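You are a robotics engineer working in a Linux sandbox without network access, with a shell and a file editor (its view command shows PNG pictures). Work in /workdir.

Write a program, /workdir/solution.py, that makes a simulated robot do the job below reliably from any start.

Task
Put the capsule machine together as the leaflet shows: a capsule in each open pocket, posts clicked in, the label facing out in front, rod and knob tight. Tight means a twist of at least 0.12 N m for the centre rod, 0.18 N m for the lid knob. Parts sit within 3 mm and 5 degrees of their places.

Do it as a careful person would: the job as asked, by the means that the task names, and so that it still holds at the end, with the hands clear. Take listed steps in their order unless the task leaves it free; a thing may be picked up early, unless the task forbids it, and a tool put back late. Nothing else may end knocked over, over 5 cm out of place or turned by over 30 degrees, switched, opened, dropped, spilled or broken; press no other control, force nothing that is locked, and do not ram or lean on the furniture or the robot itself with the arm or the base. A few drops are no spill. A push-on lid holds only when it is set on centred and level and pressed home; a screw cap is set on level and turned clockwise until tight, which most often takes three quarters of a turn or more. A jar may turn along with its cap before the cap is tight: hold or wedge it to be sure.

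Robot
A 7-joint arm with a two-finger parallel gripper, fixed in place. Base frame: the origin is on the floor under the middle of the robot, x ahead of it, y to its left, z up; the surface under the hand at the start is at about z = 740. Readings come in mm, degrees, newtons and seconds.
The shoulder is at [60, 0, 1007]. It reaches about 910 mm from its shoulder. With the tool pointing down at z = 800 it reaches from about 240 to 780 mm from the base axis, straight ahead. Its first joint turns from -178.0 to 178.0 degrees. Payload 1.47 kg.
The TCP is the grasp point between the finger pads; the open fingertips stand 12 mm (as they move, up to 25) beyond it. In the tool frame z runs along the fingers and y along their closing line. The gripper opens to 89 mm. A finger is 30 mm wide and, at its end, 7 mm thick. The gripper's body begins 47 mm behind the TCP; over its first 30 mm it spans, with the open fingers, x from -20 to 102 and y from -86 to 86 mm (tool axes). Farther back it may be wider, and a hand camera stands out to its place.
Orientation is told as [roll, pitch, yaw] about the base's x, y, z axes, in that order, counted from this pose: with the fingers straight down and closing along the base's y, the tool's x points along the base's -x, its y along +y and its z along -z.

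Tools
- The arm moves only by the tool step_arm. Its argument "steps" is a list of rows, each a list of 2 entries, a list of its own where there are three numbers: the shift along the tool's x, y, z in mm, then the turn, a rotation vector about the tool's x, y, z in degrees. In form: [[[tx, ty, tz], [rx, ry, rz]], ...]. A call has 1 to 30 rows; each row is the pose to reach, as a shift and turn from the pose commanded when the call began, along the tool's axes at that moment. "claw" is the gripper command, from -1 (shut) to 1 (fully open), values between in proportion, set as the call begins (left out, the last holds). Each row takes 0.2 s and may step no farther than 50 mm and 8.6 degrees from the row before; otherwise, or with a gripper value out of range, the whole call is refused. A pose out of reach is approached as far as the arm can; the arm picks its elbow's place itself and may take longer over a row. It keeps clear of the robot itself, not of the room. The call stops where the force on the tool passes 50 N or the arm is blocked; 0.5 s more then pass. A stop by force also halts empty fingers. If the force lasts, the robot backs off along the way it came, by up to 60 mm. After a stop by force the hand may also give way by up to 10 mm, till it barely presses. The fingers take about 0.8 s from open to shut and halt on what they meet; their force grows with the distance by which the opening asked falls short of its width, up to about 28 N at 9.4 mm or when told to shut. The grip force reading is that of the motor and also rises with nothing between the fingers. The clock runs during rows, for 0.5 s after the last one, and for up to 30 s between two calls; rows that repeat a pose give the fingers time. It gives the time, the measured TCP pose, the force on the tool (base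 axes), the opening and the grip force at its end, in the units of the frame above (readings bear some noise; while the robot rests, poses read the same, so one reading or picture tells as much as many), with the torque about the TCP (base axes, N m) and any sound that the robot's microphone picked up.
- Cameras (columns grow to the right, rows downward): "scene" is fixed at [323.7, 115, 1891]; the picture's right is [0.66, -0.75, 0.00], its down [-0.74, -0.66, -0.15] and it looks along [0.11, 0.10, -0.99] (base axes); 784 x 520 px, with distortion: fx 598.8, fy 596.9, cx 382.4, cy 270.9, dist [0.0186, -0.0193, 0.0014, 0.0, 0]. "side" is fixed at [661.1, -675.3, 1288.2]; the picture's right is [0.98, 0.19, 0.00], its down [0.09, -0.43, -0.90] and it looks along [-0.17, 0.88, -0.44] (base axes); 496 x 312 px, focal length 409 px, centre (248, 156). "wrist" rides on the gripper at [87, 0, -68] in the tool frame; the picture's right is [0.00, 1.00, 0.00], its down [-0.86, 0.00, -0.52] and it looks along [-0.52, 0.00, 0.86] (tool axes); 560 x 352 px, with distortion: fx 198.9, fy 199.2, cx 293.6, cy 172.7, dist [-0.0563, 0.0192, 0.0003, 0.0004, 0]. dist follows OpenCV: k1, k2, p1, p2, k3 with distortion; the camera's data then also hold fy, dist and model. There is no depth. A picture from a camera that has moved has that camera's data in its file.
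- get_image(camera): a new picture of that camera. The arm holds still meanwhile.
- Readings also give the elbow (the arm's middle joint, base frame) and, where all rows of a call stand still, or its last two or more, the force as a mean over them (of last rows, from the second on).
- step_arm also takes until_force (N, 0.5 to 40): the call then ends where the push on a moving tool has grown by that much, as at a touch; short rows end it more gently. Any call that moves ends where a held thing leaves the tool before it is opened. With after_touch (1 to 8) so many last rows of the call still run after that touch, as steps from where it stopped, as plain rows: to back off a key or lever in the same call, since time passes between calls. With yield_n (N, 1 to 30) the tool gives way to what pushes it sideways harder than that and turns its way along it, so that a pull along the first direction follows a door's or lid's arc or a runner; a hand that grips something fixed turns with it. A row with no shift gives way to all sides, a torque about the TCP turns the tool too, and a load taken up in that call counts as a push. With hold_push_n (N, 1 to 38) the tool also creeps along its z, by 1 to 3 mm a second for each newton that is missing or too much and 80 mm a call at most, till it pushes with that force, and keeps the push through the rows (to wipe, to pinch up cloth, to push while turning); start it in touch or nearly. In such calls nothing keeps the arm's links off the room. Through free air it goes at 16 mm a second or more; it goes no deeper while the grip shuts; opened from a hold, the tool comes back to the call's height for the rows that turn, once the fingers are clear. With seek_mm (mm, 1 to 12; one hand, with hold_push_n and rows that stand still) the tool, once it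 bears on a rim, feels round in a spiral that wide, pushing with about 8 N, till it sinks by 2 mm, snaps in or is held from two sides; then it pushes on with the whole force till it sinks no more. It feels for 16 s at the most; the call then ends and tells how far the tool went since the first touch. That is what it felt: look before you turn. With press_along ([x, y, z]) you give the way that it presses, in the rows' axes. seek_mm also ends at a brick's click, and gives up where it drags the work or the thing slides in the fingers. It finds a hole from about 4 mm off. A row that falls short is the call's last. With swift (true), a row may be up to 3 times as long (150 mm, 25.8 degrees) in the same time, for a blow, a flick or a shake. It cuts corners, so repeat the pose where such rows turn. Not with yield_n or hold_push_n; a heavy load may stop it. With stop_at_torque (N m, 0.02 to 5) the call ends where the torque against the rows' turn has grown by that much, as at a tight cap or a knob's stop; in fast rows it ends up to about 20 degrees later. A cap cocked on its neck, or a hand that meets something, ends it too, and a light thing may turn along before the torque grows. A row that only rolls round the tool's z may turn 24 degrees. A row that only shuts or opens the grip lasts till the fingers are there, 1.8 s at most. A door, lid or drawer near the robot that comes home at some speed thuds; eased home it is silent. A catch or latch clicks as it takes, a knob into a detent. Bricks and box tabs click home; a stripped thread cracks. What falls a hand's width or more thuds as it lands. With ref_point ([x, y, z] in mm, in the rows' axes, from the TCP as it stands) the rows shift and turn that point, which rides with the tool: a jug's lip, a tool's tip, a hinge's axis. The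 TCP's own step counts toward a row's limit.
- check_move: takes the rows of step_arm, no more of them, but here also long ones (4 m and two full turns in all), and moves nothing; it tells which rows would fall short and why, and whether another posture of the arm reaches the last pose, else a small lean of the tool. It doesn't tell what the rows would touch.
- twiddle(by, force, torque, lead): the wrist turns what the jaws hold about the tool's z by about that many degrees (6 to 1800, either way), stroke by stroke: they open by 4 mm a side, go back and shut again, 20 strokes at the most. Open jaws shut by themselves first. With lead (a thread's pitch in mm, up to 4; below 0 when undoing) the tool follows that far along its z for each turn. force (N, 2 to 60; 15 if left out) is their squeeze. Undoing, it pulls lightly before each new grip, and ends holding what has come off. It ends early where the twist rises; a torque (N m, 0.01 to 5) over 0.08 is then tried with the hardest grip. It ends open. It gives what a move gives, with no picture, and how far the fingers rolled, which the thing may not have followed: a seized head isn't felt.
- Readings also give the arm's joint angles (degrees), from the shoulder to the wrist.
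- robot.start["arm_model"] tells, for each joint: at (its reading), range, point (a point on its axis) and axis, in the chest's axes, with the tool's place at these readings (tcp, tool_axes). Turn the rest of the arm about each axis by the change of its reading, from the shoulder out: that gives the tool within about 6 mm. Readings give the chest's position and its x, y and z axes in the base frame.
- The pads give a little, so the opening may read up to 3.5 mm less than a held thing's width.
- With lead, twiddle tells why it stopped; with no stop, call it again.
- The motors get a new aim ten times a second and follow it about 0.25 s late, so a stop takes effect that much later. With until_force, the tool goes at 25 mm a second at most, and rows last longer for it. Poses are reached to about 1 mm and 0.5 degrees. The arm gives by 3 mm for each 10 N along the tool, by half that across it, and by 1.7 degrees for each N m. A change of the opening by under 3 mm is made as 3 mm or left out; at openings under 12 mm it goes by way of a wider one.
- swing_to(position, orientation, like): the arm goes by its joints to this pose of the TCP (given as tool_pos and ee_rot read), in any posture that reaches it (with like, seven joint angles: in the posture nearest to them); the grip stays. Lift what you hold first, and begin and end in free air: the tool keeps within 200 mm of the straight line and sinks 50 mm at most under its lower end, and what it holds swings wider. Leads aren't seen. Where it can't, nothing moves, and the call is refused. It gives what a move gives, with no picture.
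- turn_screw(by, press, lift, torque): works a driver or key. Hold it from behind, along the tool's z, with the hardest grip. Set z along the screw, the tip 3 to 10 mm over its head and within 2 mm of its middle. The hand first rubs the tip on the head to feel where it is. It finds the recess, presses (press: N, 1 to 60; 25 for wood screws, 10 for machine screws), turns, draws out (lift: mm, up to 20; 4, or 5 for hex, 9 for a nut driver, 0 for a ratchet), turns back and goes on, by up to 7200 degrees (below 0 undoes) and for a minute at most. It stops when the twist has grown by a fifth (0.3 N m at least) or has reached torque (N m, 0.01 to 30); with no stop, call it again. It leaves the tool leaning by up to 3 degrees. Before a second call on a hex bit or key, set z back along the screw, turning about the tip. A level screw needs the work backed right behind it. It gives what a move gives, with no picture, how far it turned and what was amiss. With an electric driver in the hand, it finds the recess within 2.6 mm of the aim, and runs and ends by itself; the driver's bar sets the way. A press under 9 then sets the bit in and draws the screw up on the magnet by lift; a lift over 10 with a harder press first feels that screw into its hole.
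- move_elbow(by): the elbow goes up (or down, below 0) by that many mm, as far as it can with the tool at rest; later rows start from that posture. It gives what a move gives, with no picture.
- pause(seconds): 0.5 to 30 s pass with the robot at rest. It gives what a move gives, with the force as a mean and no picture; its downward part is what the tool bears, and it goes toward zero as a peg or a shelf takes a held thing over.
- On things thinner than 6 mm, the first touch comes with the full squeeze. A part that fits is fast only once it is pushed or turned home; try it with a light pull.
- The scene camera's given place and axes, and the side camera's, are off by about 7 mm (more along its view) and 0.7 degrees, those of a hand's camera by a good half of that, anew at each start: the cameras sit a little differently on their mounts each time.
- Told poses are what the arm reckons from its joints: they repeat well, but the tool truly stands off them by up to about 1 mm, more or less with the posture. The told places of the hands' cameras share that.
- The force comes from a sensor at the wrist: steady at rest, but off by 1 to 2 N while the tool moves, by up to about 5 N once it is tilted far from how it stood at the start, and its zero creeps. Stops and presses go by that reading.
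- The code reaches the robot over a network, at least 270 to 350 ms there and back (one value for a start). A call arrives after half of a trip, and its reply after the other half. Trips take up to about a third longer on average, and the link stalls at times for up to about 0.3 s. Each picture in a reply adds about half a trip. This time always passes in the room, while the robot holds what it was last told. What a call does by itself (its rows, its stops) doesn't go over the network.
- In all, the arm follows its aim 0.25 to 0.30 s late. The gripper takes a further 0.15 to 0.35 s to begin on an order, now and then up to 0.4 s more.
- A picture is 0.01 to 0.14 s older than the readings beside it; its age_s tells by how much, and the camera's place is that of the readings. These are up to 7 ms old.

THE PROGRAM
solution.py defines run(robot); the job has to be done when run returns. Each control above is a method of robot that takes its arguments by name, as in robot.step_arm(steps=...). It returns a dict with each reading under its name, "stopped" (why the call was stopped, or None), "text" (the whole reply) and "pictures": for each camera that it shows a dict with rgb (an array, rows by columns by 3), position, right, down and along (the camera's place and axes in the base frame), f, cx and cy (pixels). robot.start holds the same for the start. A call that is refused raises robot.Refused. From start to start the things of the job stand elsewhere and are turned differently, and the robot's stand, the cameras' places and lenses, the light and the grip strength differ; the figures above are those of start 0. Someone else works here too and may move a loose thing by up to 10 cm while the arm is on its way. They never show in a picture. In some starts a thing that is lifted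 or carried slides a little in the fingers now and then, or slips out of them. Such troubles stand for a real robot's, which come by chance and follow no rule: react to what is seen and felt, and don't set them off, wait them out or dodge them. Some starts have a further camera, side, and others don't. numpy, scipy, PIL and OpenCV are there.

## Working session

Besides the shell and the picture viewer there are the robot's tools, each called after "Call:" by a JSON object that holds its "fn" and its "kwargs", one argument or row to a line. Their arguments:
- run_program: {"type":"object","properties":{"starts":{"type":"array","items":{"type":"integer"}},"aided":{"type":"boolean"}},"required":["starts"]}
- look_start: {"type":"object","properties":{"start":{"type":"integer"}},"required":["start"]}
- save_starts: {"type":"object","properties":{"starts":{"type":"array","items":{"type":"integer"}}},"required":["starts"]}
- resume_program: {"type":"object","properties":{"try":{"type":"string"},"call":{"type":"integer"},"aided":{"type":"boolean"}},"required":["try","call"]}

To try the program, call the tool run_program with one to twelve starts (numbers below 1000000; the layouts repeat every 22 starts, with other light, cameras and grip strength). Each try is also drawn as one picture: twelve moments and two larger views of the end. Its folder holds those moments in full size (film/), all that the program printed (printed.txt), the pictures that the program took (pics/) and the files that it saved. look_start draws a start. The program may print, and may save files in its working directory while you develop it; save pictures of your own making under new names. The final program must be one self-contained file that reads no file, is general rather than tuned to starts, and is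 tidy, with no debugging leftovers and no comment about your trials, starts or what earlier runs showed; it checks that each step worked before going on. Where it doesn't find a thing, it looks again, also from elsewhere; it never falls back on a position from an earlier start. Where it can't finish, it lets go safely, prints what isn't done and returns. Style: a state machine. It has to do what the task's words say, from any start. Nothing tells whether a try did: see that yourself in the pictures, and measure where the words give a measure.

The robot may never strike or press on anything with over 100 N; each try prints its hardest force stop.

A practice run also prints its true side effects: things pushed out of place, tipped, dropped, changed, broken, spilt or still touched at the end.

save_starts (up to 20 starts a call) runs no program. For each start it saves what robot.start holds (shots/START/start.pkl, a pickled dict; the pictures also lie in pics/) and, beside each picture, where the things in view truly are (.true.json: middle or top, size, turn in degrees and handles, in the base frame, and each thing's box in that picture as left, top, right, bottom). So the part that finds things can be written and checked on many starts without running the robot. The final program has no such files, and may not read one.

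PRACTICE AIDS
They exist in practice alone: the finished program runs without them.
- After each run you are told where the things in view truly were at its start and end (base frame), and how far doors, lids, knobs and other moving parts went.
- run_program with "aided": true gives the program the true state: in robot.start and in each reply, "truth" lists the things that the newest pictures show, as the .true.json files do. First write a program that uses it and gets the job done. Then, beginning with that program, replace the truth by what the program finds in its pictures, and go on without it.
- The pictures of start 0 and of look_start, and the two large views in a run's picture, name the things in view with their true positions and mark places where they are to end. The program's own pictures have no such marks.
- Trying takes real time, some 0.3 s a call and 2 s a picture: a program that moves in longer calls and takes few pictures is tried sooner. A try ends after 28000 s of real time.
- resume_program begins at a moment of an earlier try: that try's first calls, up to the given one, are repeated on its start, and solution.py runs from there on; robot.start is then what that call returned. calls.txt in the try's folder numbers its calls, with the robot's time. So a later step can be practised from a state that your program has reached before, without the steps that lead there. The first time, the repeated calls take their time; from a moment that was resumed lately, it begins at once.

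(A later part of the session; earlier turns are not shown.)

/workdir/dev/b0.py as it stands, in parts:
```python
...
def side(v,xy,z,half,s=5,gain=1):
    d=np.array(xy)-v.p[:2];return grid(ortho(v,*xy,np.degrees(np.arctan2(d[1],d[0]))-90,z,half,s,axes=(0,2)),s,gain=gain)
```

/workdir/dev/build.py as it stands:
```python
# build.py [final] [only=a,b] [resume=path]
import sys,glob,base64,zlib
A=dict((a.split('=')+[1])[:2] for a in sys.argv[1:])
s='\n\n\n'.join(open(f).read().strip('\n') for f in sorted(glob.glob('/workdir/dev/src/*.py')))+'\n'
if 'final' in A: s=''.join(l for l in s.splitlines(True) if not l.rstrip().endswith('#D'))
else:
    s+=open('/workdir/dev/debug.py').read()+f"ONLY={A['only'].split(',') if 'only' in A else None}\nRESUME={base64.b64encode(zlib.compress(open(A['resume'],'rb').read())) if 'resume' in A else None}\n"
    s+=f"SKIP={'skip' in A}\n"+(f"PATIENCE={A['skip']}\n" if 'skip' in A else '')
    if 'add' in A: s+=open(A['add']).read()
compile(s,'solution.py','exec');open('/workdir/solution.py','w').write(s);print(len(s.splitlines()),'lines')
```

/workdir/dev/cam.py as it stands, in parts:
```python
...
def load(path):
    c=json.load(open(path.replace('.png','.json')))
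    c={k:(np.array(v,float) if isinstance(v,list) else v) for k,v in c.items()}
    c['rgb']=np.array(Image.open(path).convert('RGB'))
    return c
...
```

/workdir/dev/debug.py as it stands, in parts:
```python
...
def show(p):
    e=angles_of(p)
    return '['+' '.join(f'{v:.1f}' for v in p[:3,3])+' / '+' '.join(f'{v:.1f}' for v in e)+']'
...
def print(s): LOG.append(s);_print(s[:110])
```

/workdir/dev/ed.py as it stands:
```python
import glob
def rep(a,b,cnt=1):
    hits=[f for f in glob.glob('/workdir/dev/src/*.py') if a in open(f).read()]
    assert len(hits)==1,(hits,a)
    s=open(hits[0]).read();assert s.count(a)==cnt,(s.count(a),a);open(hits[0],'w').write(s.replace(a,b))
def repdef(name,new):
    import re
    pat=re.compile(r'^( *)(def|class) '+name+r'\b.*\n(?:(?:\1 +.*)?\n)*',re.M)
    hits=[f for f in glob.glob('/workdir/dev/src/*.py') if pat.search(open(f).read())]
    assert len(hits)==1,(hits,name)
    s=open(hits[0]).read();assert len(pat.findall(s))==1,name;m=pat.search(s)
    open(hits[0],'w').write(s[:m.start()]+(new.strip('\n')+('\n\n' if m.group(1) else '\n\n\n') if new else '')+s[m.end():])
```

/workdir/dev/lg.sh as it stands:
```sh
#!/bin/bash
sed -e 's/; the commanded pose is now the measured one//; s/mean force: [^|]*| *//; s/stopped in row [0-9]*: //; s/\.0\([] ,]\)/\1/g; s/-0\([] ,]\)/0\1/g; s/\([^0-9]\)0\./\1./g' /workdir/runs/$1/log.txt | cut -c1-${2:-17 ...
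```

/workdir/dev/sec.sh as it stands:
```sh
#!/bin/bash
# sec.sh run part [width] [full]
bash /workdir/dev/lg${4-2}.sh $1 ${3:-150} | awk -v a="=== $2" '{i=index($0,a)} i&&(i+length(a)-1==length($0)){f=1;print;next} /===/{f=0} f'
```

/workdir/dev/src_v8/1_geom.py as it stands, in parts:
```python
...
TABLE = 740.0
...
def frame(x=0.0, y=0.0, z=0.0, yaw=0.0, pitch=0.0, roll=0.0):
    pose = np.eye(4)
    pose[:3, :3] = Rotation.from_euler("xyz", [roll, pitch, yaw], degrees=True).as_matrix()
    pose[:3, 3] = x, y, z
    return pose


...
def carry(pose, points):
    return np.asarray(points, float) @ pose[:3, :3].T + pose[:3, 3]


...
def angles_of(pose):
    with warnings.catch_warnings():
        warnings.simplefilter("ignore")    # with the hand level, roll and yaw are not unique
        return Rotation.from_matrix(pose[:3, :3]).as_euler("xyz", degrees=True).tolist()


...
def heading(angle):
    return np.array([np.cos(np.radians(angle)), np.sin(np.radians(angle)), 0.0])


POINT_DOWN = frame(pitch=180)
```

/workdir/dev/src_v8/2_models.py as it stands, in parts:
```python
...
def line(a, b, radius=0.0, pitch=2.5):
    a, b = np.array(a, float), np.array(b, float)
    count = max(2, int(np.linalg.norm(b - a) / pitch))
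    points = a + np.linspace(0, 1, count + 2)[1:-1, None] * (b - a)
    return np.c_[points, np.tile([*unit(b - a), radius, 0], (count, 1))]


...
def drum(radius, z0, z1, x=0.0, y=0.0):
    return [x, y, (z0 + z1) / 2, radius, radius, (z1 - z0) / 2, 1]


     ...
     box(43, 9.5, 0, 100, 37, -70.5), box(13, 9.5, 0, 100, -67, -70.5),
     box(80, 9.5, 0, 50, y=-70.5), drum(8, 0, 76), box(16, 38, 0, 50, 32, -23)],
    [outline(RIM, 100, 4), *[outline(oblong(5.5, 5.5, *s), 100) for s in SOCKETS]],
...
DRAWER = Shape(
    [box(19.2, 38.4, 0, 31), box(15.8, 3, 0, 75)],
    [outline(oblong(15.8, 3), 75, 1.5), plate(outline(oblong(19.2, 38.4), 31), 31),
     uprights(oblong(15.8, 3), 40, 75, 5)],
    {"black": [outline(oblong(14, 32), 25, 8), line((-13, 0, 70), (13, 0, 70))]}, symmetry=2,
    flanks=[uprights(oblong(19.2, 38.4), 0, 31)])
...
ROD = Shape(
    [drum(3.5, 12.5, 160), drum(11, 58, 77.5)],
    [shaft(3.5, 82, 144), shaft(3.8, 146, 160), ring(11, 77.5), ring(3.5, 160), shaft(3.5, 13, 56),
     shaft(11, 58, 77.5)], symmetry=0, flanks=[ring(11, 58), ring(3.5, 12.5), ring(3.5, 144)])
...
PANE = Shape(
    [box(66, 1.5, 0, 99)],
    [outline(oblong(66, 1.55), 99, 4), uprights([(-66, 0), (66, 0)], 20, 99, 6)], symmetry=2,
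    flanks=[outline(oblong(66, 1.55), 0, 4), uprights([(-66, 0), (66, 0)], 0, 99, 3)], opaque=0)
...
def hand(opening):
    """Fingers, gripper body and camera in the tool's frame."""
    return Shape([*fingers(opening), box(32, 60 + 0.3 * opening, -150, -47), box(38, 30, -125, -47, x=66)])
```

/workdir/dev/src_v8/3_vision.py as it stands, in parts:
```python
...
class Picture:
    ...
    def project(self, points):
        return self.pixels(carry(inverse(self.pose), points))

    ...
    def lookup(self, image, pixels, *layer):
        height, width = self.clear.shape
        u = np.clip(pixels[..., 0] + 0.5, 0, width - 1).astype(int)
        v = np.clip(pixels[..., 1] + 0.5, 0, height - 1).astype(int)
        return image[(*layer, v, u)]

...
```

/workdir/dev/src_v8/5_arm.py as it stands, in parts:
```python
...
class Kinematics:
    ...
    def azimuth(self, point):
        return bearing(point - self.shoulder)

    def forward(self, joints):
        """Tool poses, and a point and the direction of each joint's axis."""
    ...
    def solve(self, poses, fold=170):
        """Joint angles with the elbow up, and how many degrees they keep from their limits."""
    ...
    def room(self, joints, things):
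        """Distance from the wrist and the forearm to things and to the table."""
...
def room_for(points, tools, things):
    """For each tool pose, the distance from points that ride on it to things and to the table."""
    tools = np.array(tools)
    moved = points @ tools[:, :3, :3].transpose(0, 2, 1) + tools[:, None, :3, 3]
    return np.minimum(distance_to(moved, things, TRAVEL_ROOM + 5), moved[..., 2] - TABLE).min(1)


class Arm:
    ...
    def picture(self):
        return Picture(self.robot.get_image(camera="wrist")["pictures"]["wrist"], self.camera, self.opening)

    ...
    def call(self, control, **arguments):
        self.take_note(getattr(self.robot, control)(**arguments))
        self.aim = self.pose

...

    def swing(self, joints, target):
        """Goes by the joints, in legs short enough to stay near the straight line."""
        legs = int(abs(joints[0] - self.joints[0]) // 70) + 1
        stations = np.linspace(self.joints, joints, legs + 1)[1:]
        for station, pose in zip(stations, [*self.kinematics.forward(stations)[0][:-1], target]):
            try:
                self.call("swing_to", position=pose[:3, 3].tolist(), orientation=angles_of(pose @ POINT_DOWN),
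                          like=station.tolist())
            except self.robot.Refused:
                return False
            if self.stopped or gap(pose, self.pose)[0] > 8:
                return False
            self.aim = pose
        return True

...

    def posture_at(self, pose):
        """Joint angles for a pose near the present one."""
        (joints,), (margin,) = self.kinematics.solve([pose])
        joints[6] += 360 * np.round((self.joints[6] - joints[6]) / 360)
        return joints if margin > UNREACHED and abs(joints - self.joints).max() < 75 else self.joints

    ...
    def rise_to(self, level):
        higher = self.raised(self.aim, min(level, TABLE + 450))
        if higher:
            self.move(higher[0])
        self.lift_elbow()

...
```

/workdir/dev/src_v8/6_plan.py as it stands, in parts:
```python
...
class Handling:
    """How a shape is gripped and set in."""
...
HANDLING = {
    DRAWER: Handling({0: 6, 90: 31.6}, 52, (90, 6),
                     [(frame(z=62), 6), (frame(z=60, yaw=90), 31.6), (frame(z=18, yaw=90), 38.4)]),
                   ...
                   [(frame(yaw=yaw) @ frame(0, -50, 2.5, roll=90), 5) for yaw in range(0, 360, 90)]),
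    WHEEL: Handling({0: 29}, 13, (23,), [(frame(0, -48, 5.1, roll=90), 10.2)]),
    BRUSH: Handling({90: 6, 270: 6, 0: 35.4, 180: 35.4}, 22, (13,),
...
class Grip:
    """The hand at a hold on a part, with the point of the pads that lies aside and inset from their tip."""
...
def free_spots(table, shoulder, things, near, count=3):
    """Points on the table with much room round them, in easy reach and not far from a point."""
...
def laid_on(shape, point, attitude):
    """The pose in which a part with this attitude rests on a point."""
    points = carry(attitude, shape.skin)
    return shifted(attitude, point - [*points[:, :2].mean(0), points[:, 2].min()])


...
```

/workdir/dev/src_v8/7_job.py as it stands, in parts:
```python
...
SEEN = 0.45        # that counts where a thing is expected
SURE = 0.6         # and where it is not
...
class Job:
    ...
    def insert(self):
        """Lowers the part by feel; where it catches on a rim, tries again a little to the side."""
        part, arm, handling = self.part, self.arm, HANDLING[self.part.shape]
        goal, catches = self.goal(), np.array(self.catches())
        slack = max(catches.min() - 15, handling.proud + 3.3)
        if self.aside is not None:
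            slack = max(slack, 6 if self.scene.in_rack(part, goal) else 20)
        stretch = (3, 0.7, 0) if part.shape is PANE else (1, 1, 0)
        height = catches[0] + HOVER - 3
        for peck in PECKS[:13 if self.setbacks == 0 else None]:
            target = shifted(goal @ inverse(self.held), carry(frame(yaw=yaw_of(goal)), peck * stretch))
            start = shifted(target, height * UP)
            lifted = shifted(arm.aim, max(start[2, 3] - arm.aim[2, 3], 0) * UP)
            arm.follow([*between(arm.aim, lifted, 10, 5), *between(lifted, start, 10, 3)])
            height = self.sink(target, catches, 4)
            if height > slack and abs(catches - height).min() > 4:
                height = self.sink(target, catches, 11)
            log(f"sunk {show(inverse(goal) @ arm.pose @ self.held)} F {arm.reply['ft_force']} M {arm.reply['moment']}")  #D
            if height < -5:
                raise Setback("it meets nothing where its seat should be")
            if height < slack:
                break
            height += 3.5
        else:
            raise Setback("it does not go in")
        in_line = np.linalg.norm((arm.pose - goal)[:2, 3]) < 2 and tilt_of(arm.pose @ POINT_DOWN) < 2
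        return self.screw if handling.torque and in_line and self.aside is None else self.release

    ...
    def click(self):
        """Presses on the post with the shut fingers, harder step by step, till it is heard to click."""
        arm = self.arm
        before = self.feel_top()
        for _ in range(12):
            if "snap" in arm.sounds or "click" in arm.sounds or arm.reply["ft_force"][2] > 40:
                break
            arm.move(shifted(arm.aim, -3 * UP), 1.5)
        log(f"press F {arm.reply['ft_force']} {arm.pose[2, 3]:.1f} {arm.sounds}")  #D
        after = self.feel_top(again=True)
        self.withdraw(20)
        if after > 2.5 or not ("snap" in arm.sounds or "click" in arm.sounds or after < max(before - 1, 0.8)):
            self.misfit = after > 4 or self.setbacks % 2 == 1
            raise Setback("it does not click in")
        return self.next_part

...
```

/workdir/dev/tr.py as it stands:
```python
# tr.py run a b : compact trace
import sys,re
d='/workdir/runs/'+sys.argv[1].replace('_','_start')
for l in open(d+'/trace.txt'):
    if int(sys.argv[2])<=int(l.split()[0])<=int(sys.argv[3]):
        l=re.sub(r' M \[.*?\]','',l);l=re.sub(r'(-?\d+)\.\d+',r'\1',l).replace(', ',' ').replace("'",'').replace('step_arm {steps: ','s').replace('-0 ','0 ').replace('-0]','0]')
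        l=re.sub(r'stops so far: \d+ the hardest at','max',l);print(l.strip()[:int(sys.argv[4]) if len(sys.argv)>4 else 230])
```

```bash
cd /workdir && bash dev/lg.sh 034_start154 140 | awk '/=== deck/{f=1} /=== capsule w/{f=0} f' | grep -v stock | cut -c1-110 | sed -e 's/ F .*//' | awk '{printf "%s;", $0} NR%3==0{print ""}'; echo; python3 - <<'E'
import pickle,glob,numpy as np
for d in sorted(glob.glob('/workdir/shots/*'),key=lambda s:int(s.split('/')[-1]))[:24]:
    s=pickle.load(open(d+'/start.pkl','rb'));print(d.split('/')[-1],np.round(s['joint angles']).astype(int).tolist(),np.round(s['tool_pos']).astype(int).tolist(),np.round(s['ee_rot']).astype(int).tolist())
print(s['arm_model']['range'])
E
```

```text
51@110 === deck plate;51@110 plan grip [0 0 33 / 0 0 180] pinch [ . 15.] ;54@117 close q 1.00 change [-.8 .2 0 / 0 0 0] at [430.8 445.4 740 / 0 0 126.9];
58@124 grip w 20;59@126 lifted;63@135 inhand q .95 [0 .2 .6 / .1 .1 .1] slid q .87 [0 .2 .6 / .1 0 .1] w 20.0;
63@135 body q .89 machine body [-.2 -.2 0 / 0 0 .1];65@140 sunk [.1 -.2 5.4 / -.3 0 .2];67@143 sunk [1.1 .1 5.8 / .3 -.1 -.3];
69@146 sunk [.6 -.7 5.4 / -.1 .3 .2];71@149 sunk [-1.6 -.1 5.9 / .1 .2 .2];73@153 sunk [.3 1.2 6.4 / 0 -.5 -.3];
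75@156 sunk [1.4 .5 6.1 / .1 -.3 .1];77@159 sunk [-1.1 -1 5.9 / 0 .1 .1];79@162 sunk [.3 1.5 6 / .4 .1 0];
81@166 sunk [.6 -1.8 5.6 / -.7 0 .1];83@169 sunk [-1 -.2 6.3 / .1 .1 .1];85@172 sunk [1 1.9 5.9 / .3 -.1 .1];
87@175 sunk [-.5 -2 5.8 / -.4 .1 -.4];89@179 sunk [-1.6 1.2 6.3 / .2 .1 .2];89@179 SETBACK;
deck plate: it does not go in;91@180 inhand q .96 [.1 .2 .7 / .1 .2 0] slid q .93 [0 .2 .7 / .2 .1 0] w 20.0;91@180 body q .88 machine body [.1 .1 0 / 0 0 0];
93@185 sunk [.1 .2 5.6 / .1 -.1 .2];95@188 sunk [1.1 .2 6.1 / .2 -.4 .1];97@192 sunk [-.7 -.8 5.2 / -.1 .8 .1];
99@195 sunk [-.4 -.6 5.2 / -.3 -.1 .2];101@198 sunk [0 1.5 5.5 / .8 -.2 -.3];103@202 sunk [.9 -.7 4.9 / -.6 .1 .1];
105@205 sunk [-.9 -.6 5.5 / .2 .2 0];107@209 sunk [.6 1.9 5.6 / .6 -.4 .1];109@212 sunk [.9 -1.4 5.7 / -.6 -.2 -.4];
111@215 sunk [-1.8 .3 5.6 / .1 .5 .4];113@218 sunk [1.5 .6 6.2 / .2 -.4 -.2];115@222 sunk [-.9 -1.2 5.8 / 0 .2 .3];
117@226 sunk [-.3 .8 .5 / .1 -.3 -.2];121@231 body q .86 machine body [.2 .1 0 / 0 0 0];121@231 placed q .97 [-1.2 1.1 0 / 0 0 -.2];

0 [63, -29, -28, 122, -13, 83, -141] [377, 156, 1074] [0, 0, 0]
1 [48, 3, 0, 97, 0, 80, -132] [387, 369, 1071] [0, 0, 0]
2 [68, -39, -38, 126, -22, 87, -142] [383, 83, 1069] [0, 0, 0]
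3 [67, -13, -1, 120, 0, 73, -114] [229, 375, 1031] [0, 0, 0]
4 [-29, -2, 0, 107, 0, 75, 150] [467, -233, 1041] [0, 0, 0]
5 [82, -60, -49, 126, -41, 99, -135] [392, 9, 1050] [0, 0, 0]
6 [-26, -4, 2, 103, 0, 81, 155] [479, -194, 1077] [0, 0, 0]
7 [-73, -22, 1, 123, 0, 79, 107] [171, -346, 1063] [0, 0, 0]
8 [48, -6, 1, 110, 0, 76, -131] [355, 340, 1048] [0, 0, 0]
9 [69, -38, -37, 126, -22, 86, -140] [379, 99, 1064] [0, 0, 0]
10 [-39, -2, 0, 102, 0, 79, 141] [428, -296, 1066] [0, 0, 0]
11 [50, -24, 1, 128, 0, 76, -130] [287, 275, 1044] [0, 0, 0]
12 [69, -2, 0, 93, 0, 89, -111] [228, 434, 1124] [0, 0, 0]
13 [-33, -19, 16, 121, 5, 77, 161] [435, -94, 1051] [0, 0, 0]
14 [-31, -1, 0, 96, 0, 85, 149] [465, -244, 1102] [0, 0, 0]
15 [68, -20, 0, 112, 0, 88, -112] [197, 340, 1121] [0, 0, 0]
16 [-83, -50, 52, 128, 37, 89, 136] [408, -54, 1030] [0, 0, 0]
17 [84, -40, -54, 106, -32, 99, -148] [450, 13, 1121] [0, 0, 0]
18 [56, -10, 0, 114, 0, 77, -123] [292, 356, 1055] [0, 0, 0]
19 [85, -47, -52, 110, -36, 102, -144] [436, 1, 1112] [0, 0, 0]
20 [-40, -13, 4, 114, 1, 79, 144] [395, -241, 1068] [0, 0, 0]
21 [-103, -66, 42, 117, 42, 115, 117] [362, -63, 1112] [0, 0, 0]
22 [84, -42, -62, 119, -37, 85, -148] [468, 3, 1028] [0, 0, 0]
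23 [67, 5, 2, 93, 0, 81, -111] [244, 471, 1073] [0, 0, 0]
[[-175.0, 175.0], [-116.0, 118.0], [-175.0, 175.0], [-3.0, 181.0], [-175.0, 175.0], [-95.0, 178.0], [-175.0, 175.0]]
```

```bash
cd /workdir && python3 - <<'E'
import sys;sys.path.insert(0,'/workdir/dev')
from ed import *
rep('{0: 6, 90: 31.6}, 52, (90, 6),','{0: 6, 90: 31.6}, 52, (90, 84, 6),')
rep('drum(8, 0, 76)','drum(8, 0, 94)')
rep('stretch = (3, 0.7, 0) if part.shape is PANE else (1, 1, 0)','stretch = (3, 0.7, 0) if part.shape in (PANE, DRAWER) else (1, 1, 0)')
rep('WHEEL: Handling({0: 29}, 13, (23,),','WHEEL: Handling({0: 29}, 13, (23, 5),')
E
cat > /tmp/x.py <<'E'
def run(robot):
    arm=Arm(robot);_print(np.round(arm.joints));_print(show(arm.pose))
    def sw(j,t):
        try:
            arm.call("swing_to",position=t[:3,3].tolist(),orientation=angles_of(t@POINT_DOWN),like=list(map(float,j)));_print('ok',np.round(j),np.round(arm.joints),arm.stopped[:100]);return True
        except robot.Refused as e: _print('ref',np.round(j),str(e)[:260]);return False
    az=arm.kinematics.azimuth(arm.pose[:3,3])
    eye = arm.kinematics.shoulder + 475 * heading(32)
    pose = frame(*eye[:2], TABLE + 440, 32 + 180, 33) @ POINT_DOWN @ frame(*-arm.camera.mount[:3, 3])
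    J=arm.kinematics.solve([pose])[0][0]
    mid=(J+arm.joints)/2
    if not sw(mid,arm.kinematics.forward(mid[None])[0][0]):
        J0=arm.posture_at(arm.pose);J0=arm.kinematics.solve([arm.pose])[0][0]
        sw(J0,arm.pose)
    sw(J,pose)
E
python3 dev/build.py add=/tmp/x.py
```

```text
2581 lines
```

Call:
{"fn": "run_program", "kwargs": {
  "starts": [159,153],
  "aided": true
}}

```text
start 159: the program ran to its end; ended at 8 s after 3 calls; force stops 0; side effects: none; picture: runs/035_start159/film.png
truly, at the start (base frame, mm): machine body middle [491.0, -182.0, 790.0], turned -5.0 degrees; coin drawer middle [357.0, -321.0, 777.0], turned -103.0 degrees; coin mechanism middle [357.0, -602.0, 769.0], turned 159.0 degrees; deck plate middle [419.0, 13.0, 754.0], turned 120.0 degrees; capsule wheel middle [318.0, -154.0, 755.0], turned 6.0 degrees; brush plate middle [477.0, -343.0, 760.0], turned -118.0 degrees; toy capsule middle [324.0, -471.0, 756.0], turned -71.0 degrees; toy capsule middle [295.0, -406.0, 756.0], turned -75.0 degrees; toy capsule middle [393.0, -459.0, 756.0], turned -100.0 degrees; plain pane middle [563.0, 286.0, 797.0], turned 7.0 degrees; plain pane middle [567.0, 248.0, 797.0], turned 7.0 degrees; plain pane middle [572.0, 211.0, 797.0], turned 7.0 degrees; front pane middle [577.0, 173.0, 797.0], turned 7.0 degrees; machine lid middle [547.0, -518.0, 753.0], turned -17.0 degrees; corner post middle [444.0, 267.0, 806.0], turned -83.0 degrees; corner post middle [451.0, 212.0, 806.0], turned -83.0 degrees
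truly, at the end (base frame, mm): machine body middle [491.0, -182.0, 790.0], turned -5.0 degrees; coin drawer middle [357.0, -321.0, 777.0], turned -103.0 degrees; coin mechanism middle [357.0, -602.0, 769.0], turned 159.0 degrees; deck plate middle [419.0, 13.0, 754.0], turned 120.0 degrees; capsule wheel middle [318.0, -154.0, 755.0], turned 6.0 degrees; brush plate middle [477.0, -343.0, 760.0], turned -118.0 degrees; toy capsule middle [324.0, -471.0, 756.0], turned -71.0 degrees; toy capsule middle [295.0, -406.0, 756.0], turned -75.0 degrees; toy capsule middle [393.0, -459.0, 756.0], turned -100.0 degrees; plain pane middle [563.0, 286.0, 797.0], turned 7.0 degrees; plain pane middle [567.0, 248.0, 797.0], turned 7.0 degrees; plain pane middle [572.0, 211.0, 797.0], turned 7.0 degrees; front pane middle [577.0, 173.0, 797.0], turned 7.0 degrees; machine lid middle [547.0, -518.0, 753.0], turned -17.0 degrees; corner post middle [444.0, 267.0, 806.0], turned -83.0 degrees; corner post middle [451.0, 212.0, 806.0], turned -83.0 degrees
[-92. -57.  47. 115.  40. 107. 131.]
[399.7 -31.3 1107.1 / 180.0 0.0 180.0]
ref [-30. -44.  23. 128.  20.  72.  66.] it found no way there; nothing moved
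ok [ -5. -26.   0. 119.  -0.  87. 175.] [ -6. -26.   0. 119.   0.  87. 175.] 
ok [ 32. -31.   0. 141.   0.  37.  -0.] [ 31. -31.   1. 141.   1.  37.  -0.]

start 153: the program ran to its end; ended at 8 s after 3 calls; force stops 0; side effects: none; picture: runs/035_start153/film.png
truly, at the start (base frame, mm): machine body middle [543.0, -178.0, 790.0], turned -77.0 degrees; coin drawer middle [342.0, -259.0, 777.0], turned 79.0 degrees; coin mechanism middle [319.0, -132.0, 769.0], turned -108.0 degrees; deck plate middle [544.0, 14.0, 754.0], turned 22.0 degrees; capsule wheel middle [316.0, 13.0, 755.0], turned -69.0 degrees; brush plate middle [538.0, -338.0, 767.0], turned -76.0 degrees; toy capsule middle [356.0, -401.0, 756.0], turned -66.0 degrees; toy capsule middle [308.0, -556.0, 756.0], turned -109.0 degrees; toy capsule middle [401.0, -521.0, 756.0], turned -39.0 degrees; plain pane middle [556.0, 248.0, 797.0], turned -3.0 degrees; plain pane middle [554.0, 210.0, 797.0], turned -3.0 degrees; plain pane middle [552.0, 172.0, 797.0], turned -3.0 degrees; front pane middle [550.0, 134.0, 797.0], turned -3.0 degrees; machine lid middle [662.0, -524.0, 753.0], turned -137.0 degrees; corner post middle [436.0, 249.0, 806.0], turned -93.0 degrees; corner post middle [433.0, 194.0, 806.0], turned -93.0 degrees
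truly, at the end (base frame, mm): machine body middle [543.0, -178.0, 790.0], turned -77.0 degrees; coin drawer middle [342.0, -259.0, 777.0], turned 79.0 degrees; coin mechanism middle [319.0, -132.0, 769.0], turned -108.0 degrees; deck plate middle [544.0, 14.0, 754.0], turned 22.0 degrees; capsule wheel middle [316.0, 13.0, 755.0], turned -69.0 degrees; brush plate middle [538.0, -338.0, 767.0], turned -76.0 degrees; toy capsule middle [356.0, -401.0, 756.0], turned -66.0 degrees; toy capsule middle [308.0, -556.0, 756.0], turned -109.0 degrees; toy capsule middle [401.0, -521.0, 756.0], turned -39.0 degrees; plain pane middle [556.0, 248.0, 797.0], turned -3.0 degrees; plain pane middle [554.0, 210.0, 797.0], turned -3.0 degrees; plain pane middle [552.0, 172.0, 797.0], turned -3.0 degrees; front pane middle [550.0, 134.0, 797.0], turned -3.0 degrees; machine lid middle [662.0, -524.0, 753.0], turned -137.0 degrees; corner post middle [436.0, 249.0, 806.0], turned -93.0 degrees; corner post middle [433.0, 194.0, 806.0], turned -93.0 degrees
[-110.  -50.   74.  104.   48.   93.  138.]
[531.6 -47.9 1027.4 / 180.0 0.0 179.9]
ref [-39. -41.  37. 123.  24.  65.  69.] it found no way there; nothing moved
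ok [ -6.  -1.   0. 108.   0.  73. 174.] [-11.  -1.   5. 108.   0.  73. 174.] 
ok [ 32. -31.   0. 141.   0.  37.  -0.] [ 32. -32.   0. 141.   0.  37.  -1.]
```

```bash
cd /workdir && python3 - <<'E'
import sys;sys.path.insert(0,'/workdir/dev')
from ed import *
rep('''    def swing(self, joints, target):
        """Goes by the joints, in legs short enough to stay near the straight line."""
        legs = int(abs(joints[0] - self.joints[0]) // 70) + 1
''','''    def swing(self, joints, target, leg=70):
        """Goes by the joints, in legs short enough to stay near the straight line."""
        legs = int(abs(joints[0] - self.joints[0]) // leg) + 1
''')
rep('''    def posture_at(self, pose):''','''    def unwind(self):
        """Takes the usual posture, high up, where the arm has come round to one side."""
        if abs(self.joints[2]) > 25:
            self.rise_to(TABLE + 350)
            self.swing(self.kinematics.solve([self.aim])[0][0], self.aim, leg=360)

    def posture_at(self, pose):''')
rep('''        arm = self.arm
        overview = Picture(''','''        arm = self.arm
        arm.unwind()
        overview = Picture(''')
E
grep -n "stopped as it rose" -B4 runs/034_start151/log.txt | cut -c1-200; n=$(grep -B1 "stopped as it rose" runs/034_start151/log.txt | head -1 | cut -d@ -f1); python3 dev/tr.py 034_151 $((n-3)) $((n+3)) 250; bash dev/sec.sh 034_start153 "plain pane 2" 150; bash dev/sec.sh 034_start150 "lid knob" 150 | head -12;  bash dev/sec.sh 034_start158 "capsule wheel" 150 | head -9
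```

```text
216-438@1163 plan grip [0.0 -0.0 99.5 / 0.0 -0.0 180.0] pinch [ 0. 13.] 
217-444@1177 grip w 2.7 F [0.2, -0.2, 0.6] miss [ 1.4 -0.2  0.5]
218-445@1179 lifted F [-0.9, 0.2, 0.4]
219-446@1181 SETBACK
220:plain pane 3: the arm was stopped as it rose: 
443 s(5 [[0 0 19] [0 0 0]]) until_force: 6} -> t 1175 [298 674 848] [0 1 -135] F [0 0 0] w 13 q [68 62 4 39 -4 76 27]
444 s(1 [[0 0 0] [0 0 0]]) claw: -1} -> t 1177 [298 674 848] [0 0 -135] F [0 0 0] w 2 q [68 63 4 39 -5 76 27] mean force: [0 0 0]
445 s(3 [[0 0 -25] [0 0 0]])} -> t 1178 [297 674 873] [0 1 -135] F [0 0 0] w 2 q [69 63 4 35 -4 80 27]
446 s(7 [[-71 34 -200] [0 0 0]])} -> t 1181 [269 596 1072] [0 0 -135] F [-1 0 0] w 2 q [67 37 6 47 -4 94 27]
447 s(9 [[-107 -186 185] [0 0 -45]])} -> t 1184 [63 655 883] [0 0 -90] F [0 0 0] w 2 q [79 42 16 70 -11 68 5]
448 s(29 [[0 0 57] [0 0 0]]) until_force: 3} -> t 1190 [63 656 840] [0 0 -90] F [0 0 1] w 2 q [79 45 15 74 -12 62 6] stopped in row 25: TOUCH
449 s(7 [[-1 0 12] [0 0 0]]) until_force: 3} -> t 1191 [63 656 840] [0 0 -90] F [0 0 1] w 2 q [79 45 15 74 -12 62 6] stopped in row 3: TOUCH
464@1008 === plain pane 2
464@1008 plan grip [0 0 99.5 / 0 0 0] pinch [ . 13.] 
470@1017 close q .80 change [.1 -2 0 / -5.1 0 0] at [553.8 214.7 748 / -5.1 0 177.2]
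470@1017 plan grip [0 0 99.5 / 0 0 0] pinch [ . 13.] 
476@1028 grip w 2.8 F [0, -.4, -.4] miss [-.3 -.3  .2]
477@1029 lifted F [-.1, .4, -1]
478@1031   ! step_arm the held thing left the tool
plain pane 2: it slipped out of the fingers
487@1044 machine q .63 [.3 -.9 0 / 0 0 -.5]
493@1057 search .41 .48 .57 [542.6 -471.5 810.5 / 94.6 -60 126.3]
502@1090 confirm .32 [622.1 -399.8 808.5 / -88 -59.8 131.3]
plain pane 2: what looked like it is something else
508@1099 machine q .56 [.4 -.9 0 / 0 0 -.5]
514@1112 search .34 .44 .51 [611.9 -374.7 832.8 / -144.9 -12 -143.1]
522@1144 confirm .30 [632.7 -431.6 753.4 / 36.7 -13 -143.2]
plain pane 2: what looked like it is something else
528@1154 machine q .57 [-.1 -.8 0 / 0 0 -.5]
534@1166 search .37 .57 .55 [588.8 259 852.2 / -153.1 .7 177]
534@1166 confirm .61 [587.3 214.1 763.9 / 26.9 .2 177.1]
534@1166 plan grip [0 0 109.5 / 0 0 0] pinch [ . 22.] 
538@1193 close q .53 change [.7 .3 2.7 / -.6 -1.3 .9] at [586.6 215.1 766.4 / 26.3 -1.4 177.3]
538@1193 plan grip [0 0 109.5 / 0 0 0] pinch [ . 22.] 
plain pane 2: the fingers shut to 7.1 mm instead of 3 mm
551@1223 machine q .63 [-.1 -.9 0 / 0 0 -.4]
557@1236 search .62 .60 .70 [473.6 500.6 832 / -179 74.8 -90.5]
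567@1274 confirm .29 [488.3 603.9 805.7 / .1 74.4 -96.5]
plain pane 2: what looked like it is something else
574@1286 machine q .57 [.2 -1 0 / 0 0 -.6]
581@1301 search .30 .55 .59 [575.1 114.3 763.5 / 90 0 177.6]
587@1328 confirm .54 [578 212.7 766.7 / 89.6 -.8 -2.5]
587@1328 slide 23 of 56 opening 88.8 to [738.1 291.3 766.7 / 89.6 -.8 -2.5]
592@1351 slid [2.1 .1] F [.1, 0, -.5]
593@1354 slid [19.5  .4] F [-.1, -4.2, 6.4]
plain pane 2: it lies flat and was slid along
602@1368 machine q .59 [.1 -.9 0 / 0 0 -.5]
609@1382 search .45 .59 .53 [596.7 229.4 860.8 / 171.7 2.2 45.3]
615@1409 confirm .78 [602.1 216.6 763 / 7.7 0 -135.9]
615@1409 plan grip [0 0 99.5 / 0 0 0] pinch [ . 13.] 
619@1416 close q .73 change [-2.6 1.1 -.1 / .5 0 .1] at [604.7 217.6 763.1 / 8.2 0 -135.9]
623@1425 grip w 2.8 F [.7, -.1, .4] miss [ .1 -.3  .4]
624@1426 lifted F [.4, .3, -1]
629@1442 settled 1 fit [0 0 0 / 0 0 0]
638@1460 inhand q -.00 [0 0 0 / 0 0 0] slid q -.03 [0 0 0 / 0 0 0] w 2.8
640@1465 sunk [.2 1.3 98.9 / 0 .2 -.2] F [.3, .3, -.7]
642@1470 sunk [2.6 -.6 59.3 / -.3 0 .1] F [1.1, .6, -.4]
646@1475 placed q .91 [-.1 -.4 0 / 0 0 0]
649@1482 top -.3 F [.1, .4, .9] lean 0
491@1110 === lid knob
498@1125 tip q .77 [.2 -.4 -1.6 / 0 0 0]
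498@1125 plan grip [0 0 28.8 / 0 0 0] pinch [ . 16.] 
501@1134 close q .74 change [-.1 -.6 0 / 0 0 0] at [560 86.4 740 / 0 0 -165]
lid knob: the fingers shut to 0 mm instead of 28 mm
514@1154 machine q .69 [.3 .2 0 / 0 0 .3]
522@1172 search .92 [631.1 40.6 740 / 0 0 0]
528@1186 confirm .95 [631 40.6 740 / 0 0 0]
528@1186 plan grip [0 0 28.8 / 0 0 0] pinch [ . 16.] 
530@1203 close q .89 change [0 -.1 0 / 0 0 0] at [631 40.7 740 / 0 0 -180]
534@1212 grip w 27.7 F [-.5, .5, -.8] miss [-.3  .  -.4]
535@1213 lifted F [-.4, .6, -1.9]
66@134 === capsule wheel
66@134 plan grip [0 0 37.7 / 0 0 0] pinch [ . 16.] 
69@138 close q .96 change [.1 1.6 0 / 0 0 -.1] at [411 96 740 / 0 0 177.4]
capsule wheel: the fingers shut to 0 mm instead of 29 mm
83@160 machine q .81 [0 -.6 0 / 0 0 .2]
89@174 search .94 [326.7 81.1 740 / 0 0 -2.3]
95@191 confirm .93 [326.7 81.2 740 / 0 0 -2.3]
95@191 plan grip [-.7 0 41.4 / 0 -20 0] pinch [ 5. 16.] 
97@195 close q .94 change [0 1.3 0 / 0 0 -.2] at [326.6 79.9 740 / 0 0 177.6]
```

```bash
cd /workdir && python3 dev/build.py final && python3 dev/names.py; awk 'length>120{print FILENAME":"FNR": "length": "$0}' solution.py; sed -n 1,30p solution.py
```

```text
2465 lines
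unused globals ['run']
long lines [(848, 121), (1315, 121), (1493, 122), (1713, 122), (2336, 122)]
solution.py:848: 121:             mark, beside = (picture.lookup(picture.rgb.sum(2), picture.project(carry(pose, row[:, :3]))) for row in rows)
solution.py:1315: 121:         found.append(Grip(shape, frame(*handling.handle, height, yaw, tilt), width, -np.sign(tilt) * aside, inset, cost))
solution.py:1493: 122:         room = np.minimum(room_for(hand(opening).skin, frame(z=10) @ tools, things), kinematics.room(joints, things) - 12)
solution.py:1713: 122:         part.seated = quality > (SURE if part.shape in (PANE, ROD) else SEEN) and distance < 3 + bool(proud) and angle < 6
solution.py:2336: 122:         return laid_on(part.shape, free_spots(scene.table, kinematics.shoulder, others, part.pose[:3, 3])[0], self.source)
"""Assembles the capsule machine as its leaflet shows.

Parts are found by fitting outline models to pictures of the hand camera, which is first
calibrated on the machine body. A state machine then takes each part through
find, grasp, carry, insert and check. Units are mm, degrees and newtons; poses are 4 x 4 matrices.
"""
import copy
import itertools
import warnings
from functools import cached_property, lru_cache

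import cv2
import numpy as np
from scipy.linalg import null_space
from scipy.sparse.csgraph import dijkstra
from scipy.spatial.distance import cdist
from scipy.spatial.transform import Rotation

TABLE = 740.0
UP = np.array([0.0, 0.0, 1.0])


# ---------------------------------------------------------------- poses

def frame(x=0.0, y=0.0, z=0.0, yaw=0.0, pitch=0.0, roll=0.0):
    pose = np.eye(4)
    pose[:3, :3] = Rotation.from_euler("xyz", [roll, pitch, yaw], degrees=True).as_matrix()
    pose[:3, 3] = x, y, z
    return pose
```

```bash
cd /workdir && python3 - <<'E'
import sys;sys.path.insert(0,'/workdir/dev')
from ed import *
rep('''            mark, beside = (picture.lookup(picture.rgb.sum(2), picture.project(carry(pose, row[:, :3]))) for row in rows)
''','''            light = picture.rgb.sum(2)
            mark, beside = (picture.lookup(light, picture.project(carry(pose, row[:, :3]))) for row in rows)
''')
rep('''        found.append(Grip(shape, frame(*handling.handle, height, yaw, tilt), width, -np.sign(tilt) * aside, inset, cost))
''','''        hold = frame(*handling.handle, height, yaw, tilt)
        found.append(Grip(shape, hold, width, -np.sign(tilt) * aside, inset, cost))
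''')
rep('''        room = np.minimum(room_for(hand(opening).skin, frame(z=10) @ tools, things), kinematics.room(joints, things) - 12)
''','''        room = np.minimum(room_for(hand(opening).skin, frame(z=10) @ tools, things),
                          kinematics.room(joints, things) - 12)
''')
rep('''        part.seated = quality > (SURE if part.shape in (PANE, ROD) else SEEN) and distance < 3 + bool(proud) and angle < 6
''','''        is_near = distance < 3 + bool(proud) and angle < 6
        part.seated = is_near and quality > (SURE if part.shape in (PANE, ROD) else SEEN)
''')
rep('''        return laid_on(part.shape, free_spots(scene.table, kinematics.shoulder, others, part.pose[:3, 3])[0], self.source)
''','''        spot = free_spots(scene.table, kinematics.shoulder, others, part.pose[:3, 3])[0]
        return laid_on(part.shape, spot, self.source)
''')
E
python3 dev/build.py final && python3 dev/names.py; python3 dev/build.py; cp -r dev/src dev/src_v9
```

```text
2470 lines
unused globals ['run']
long lines []
2578 lines
```

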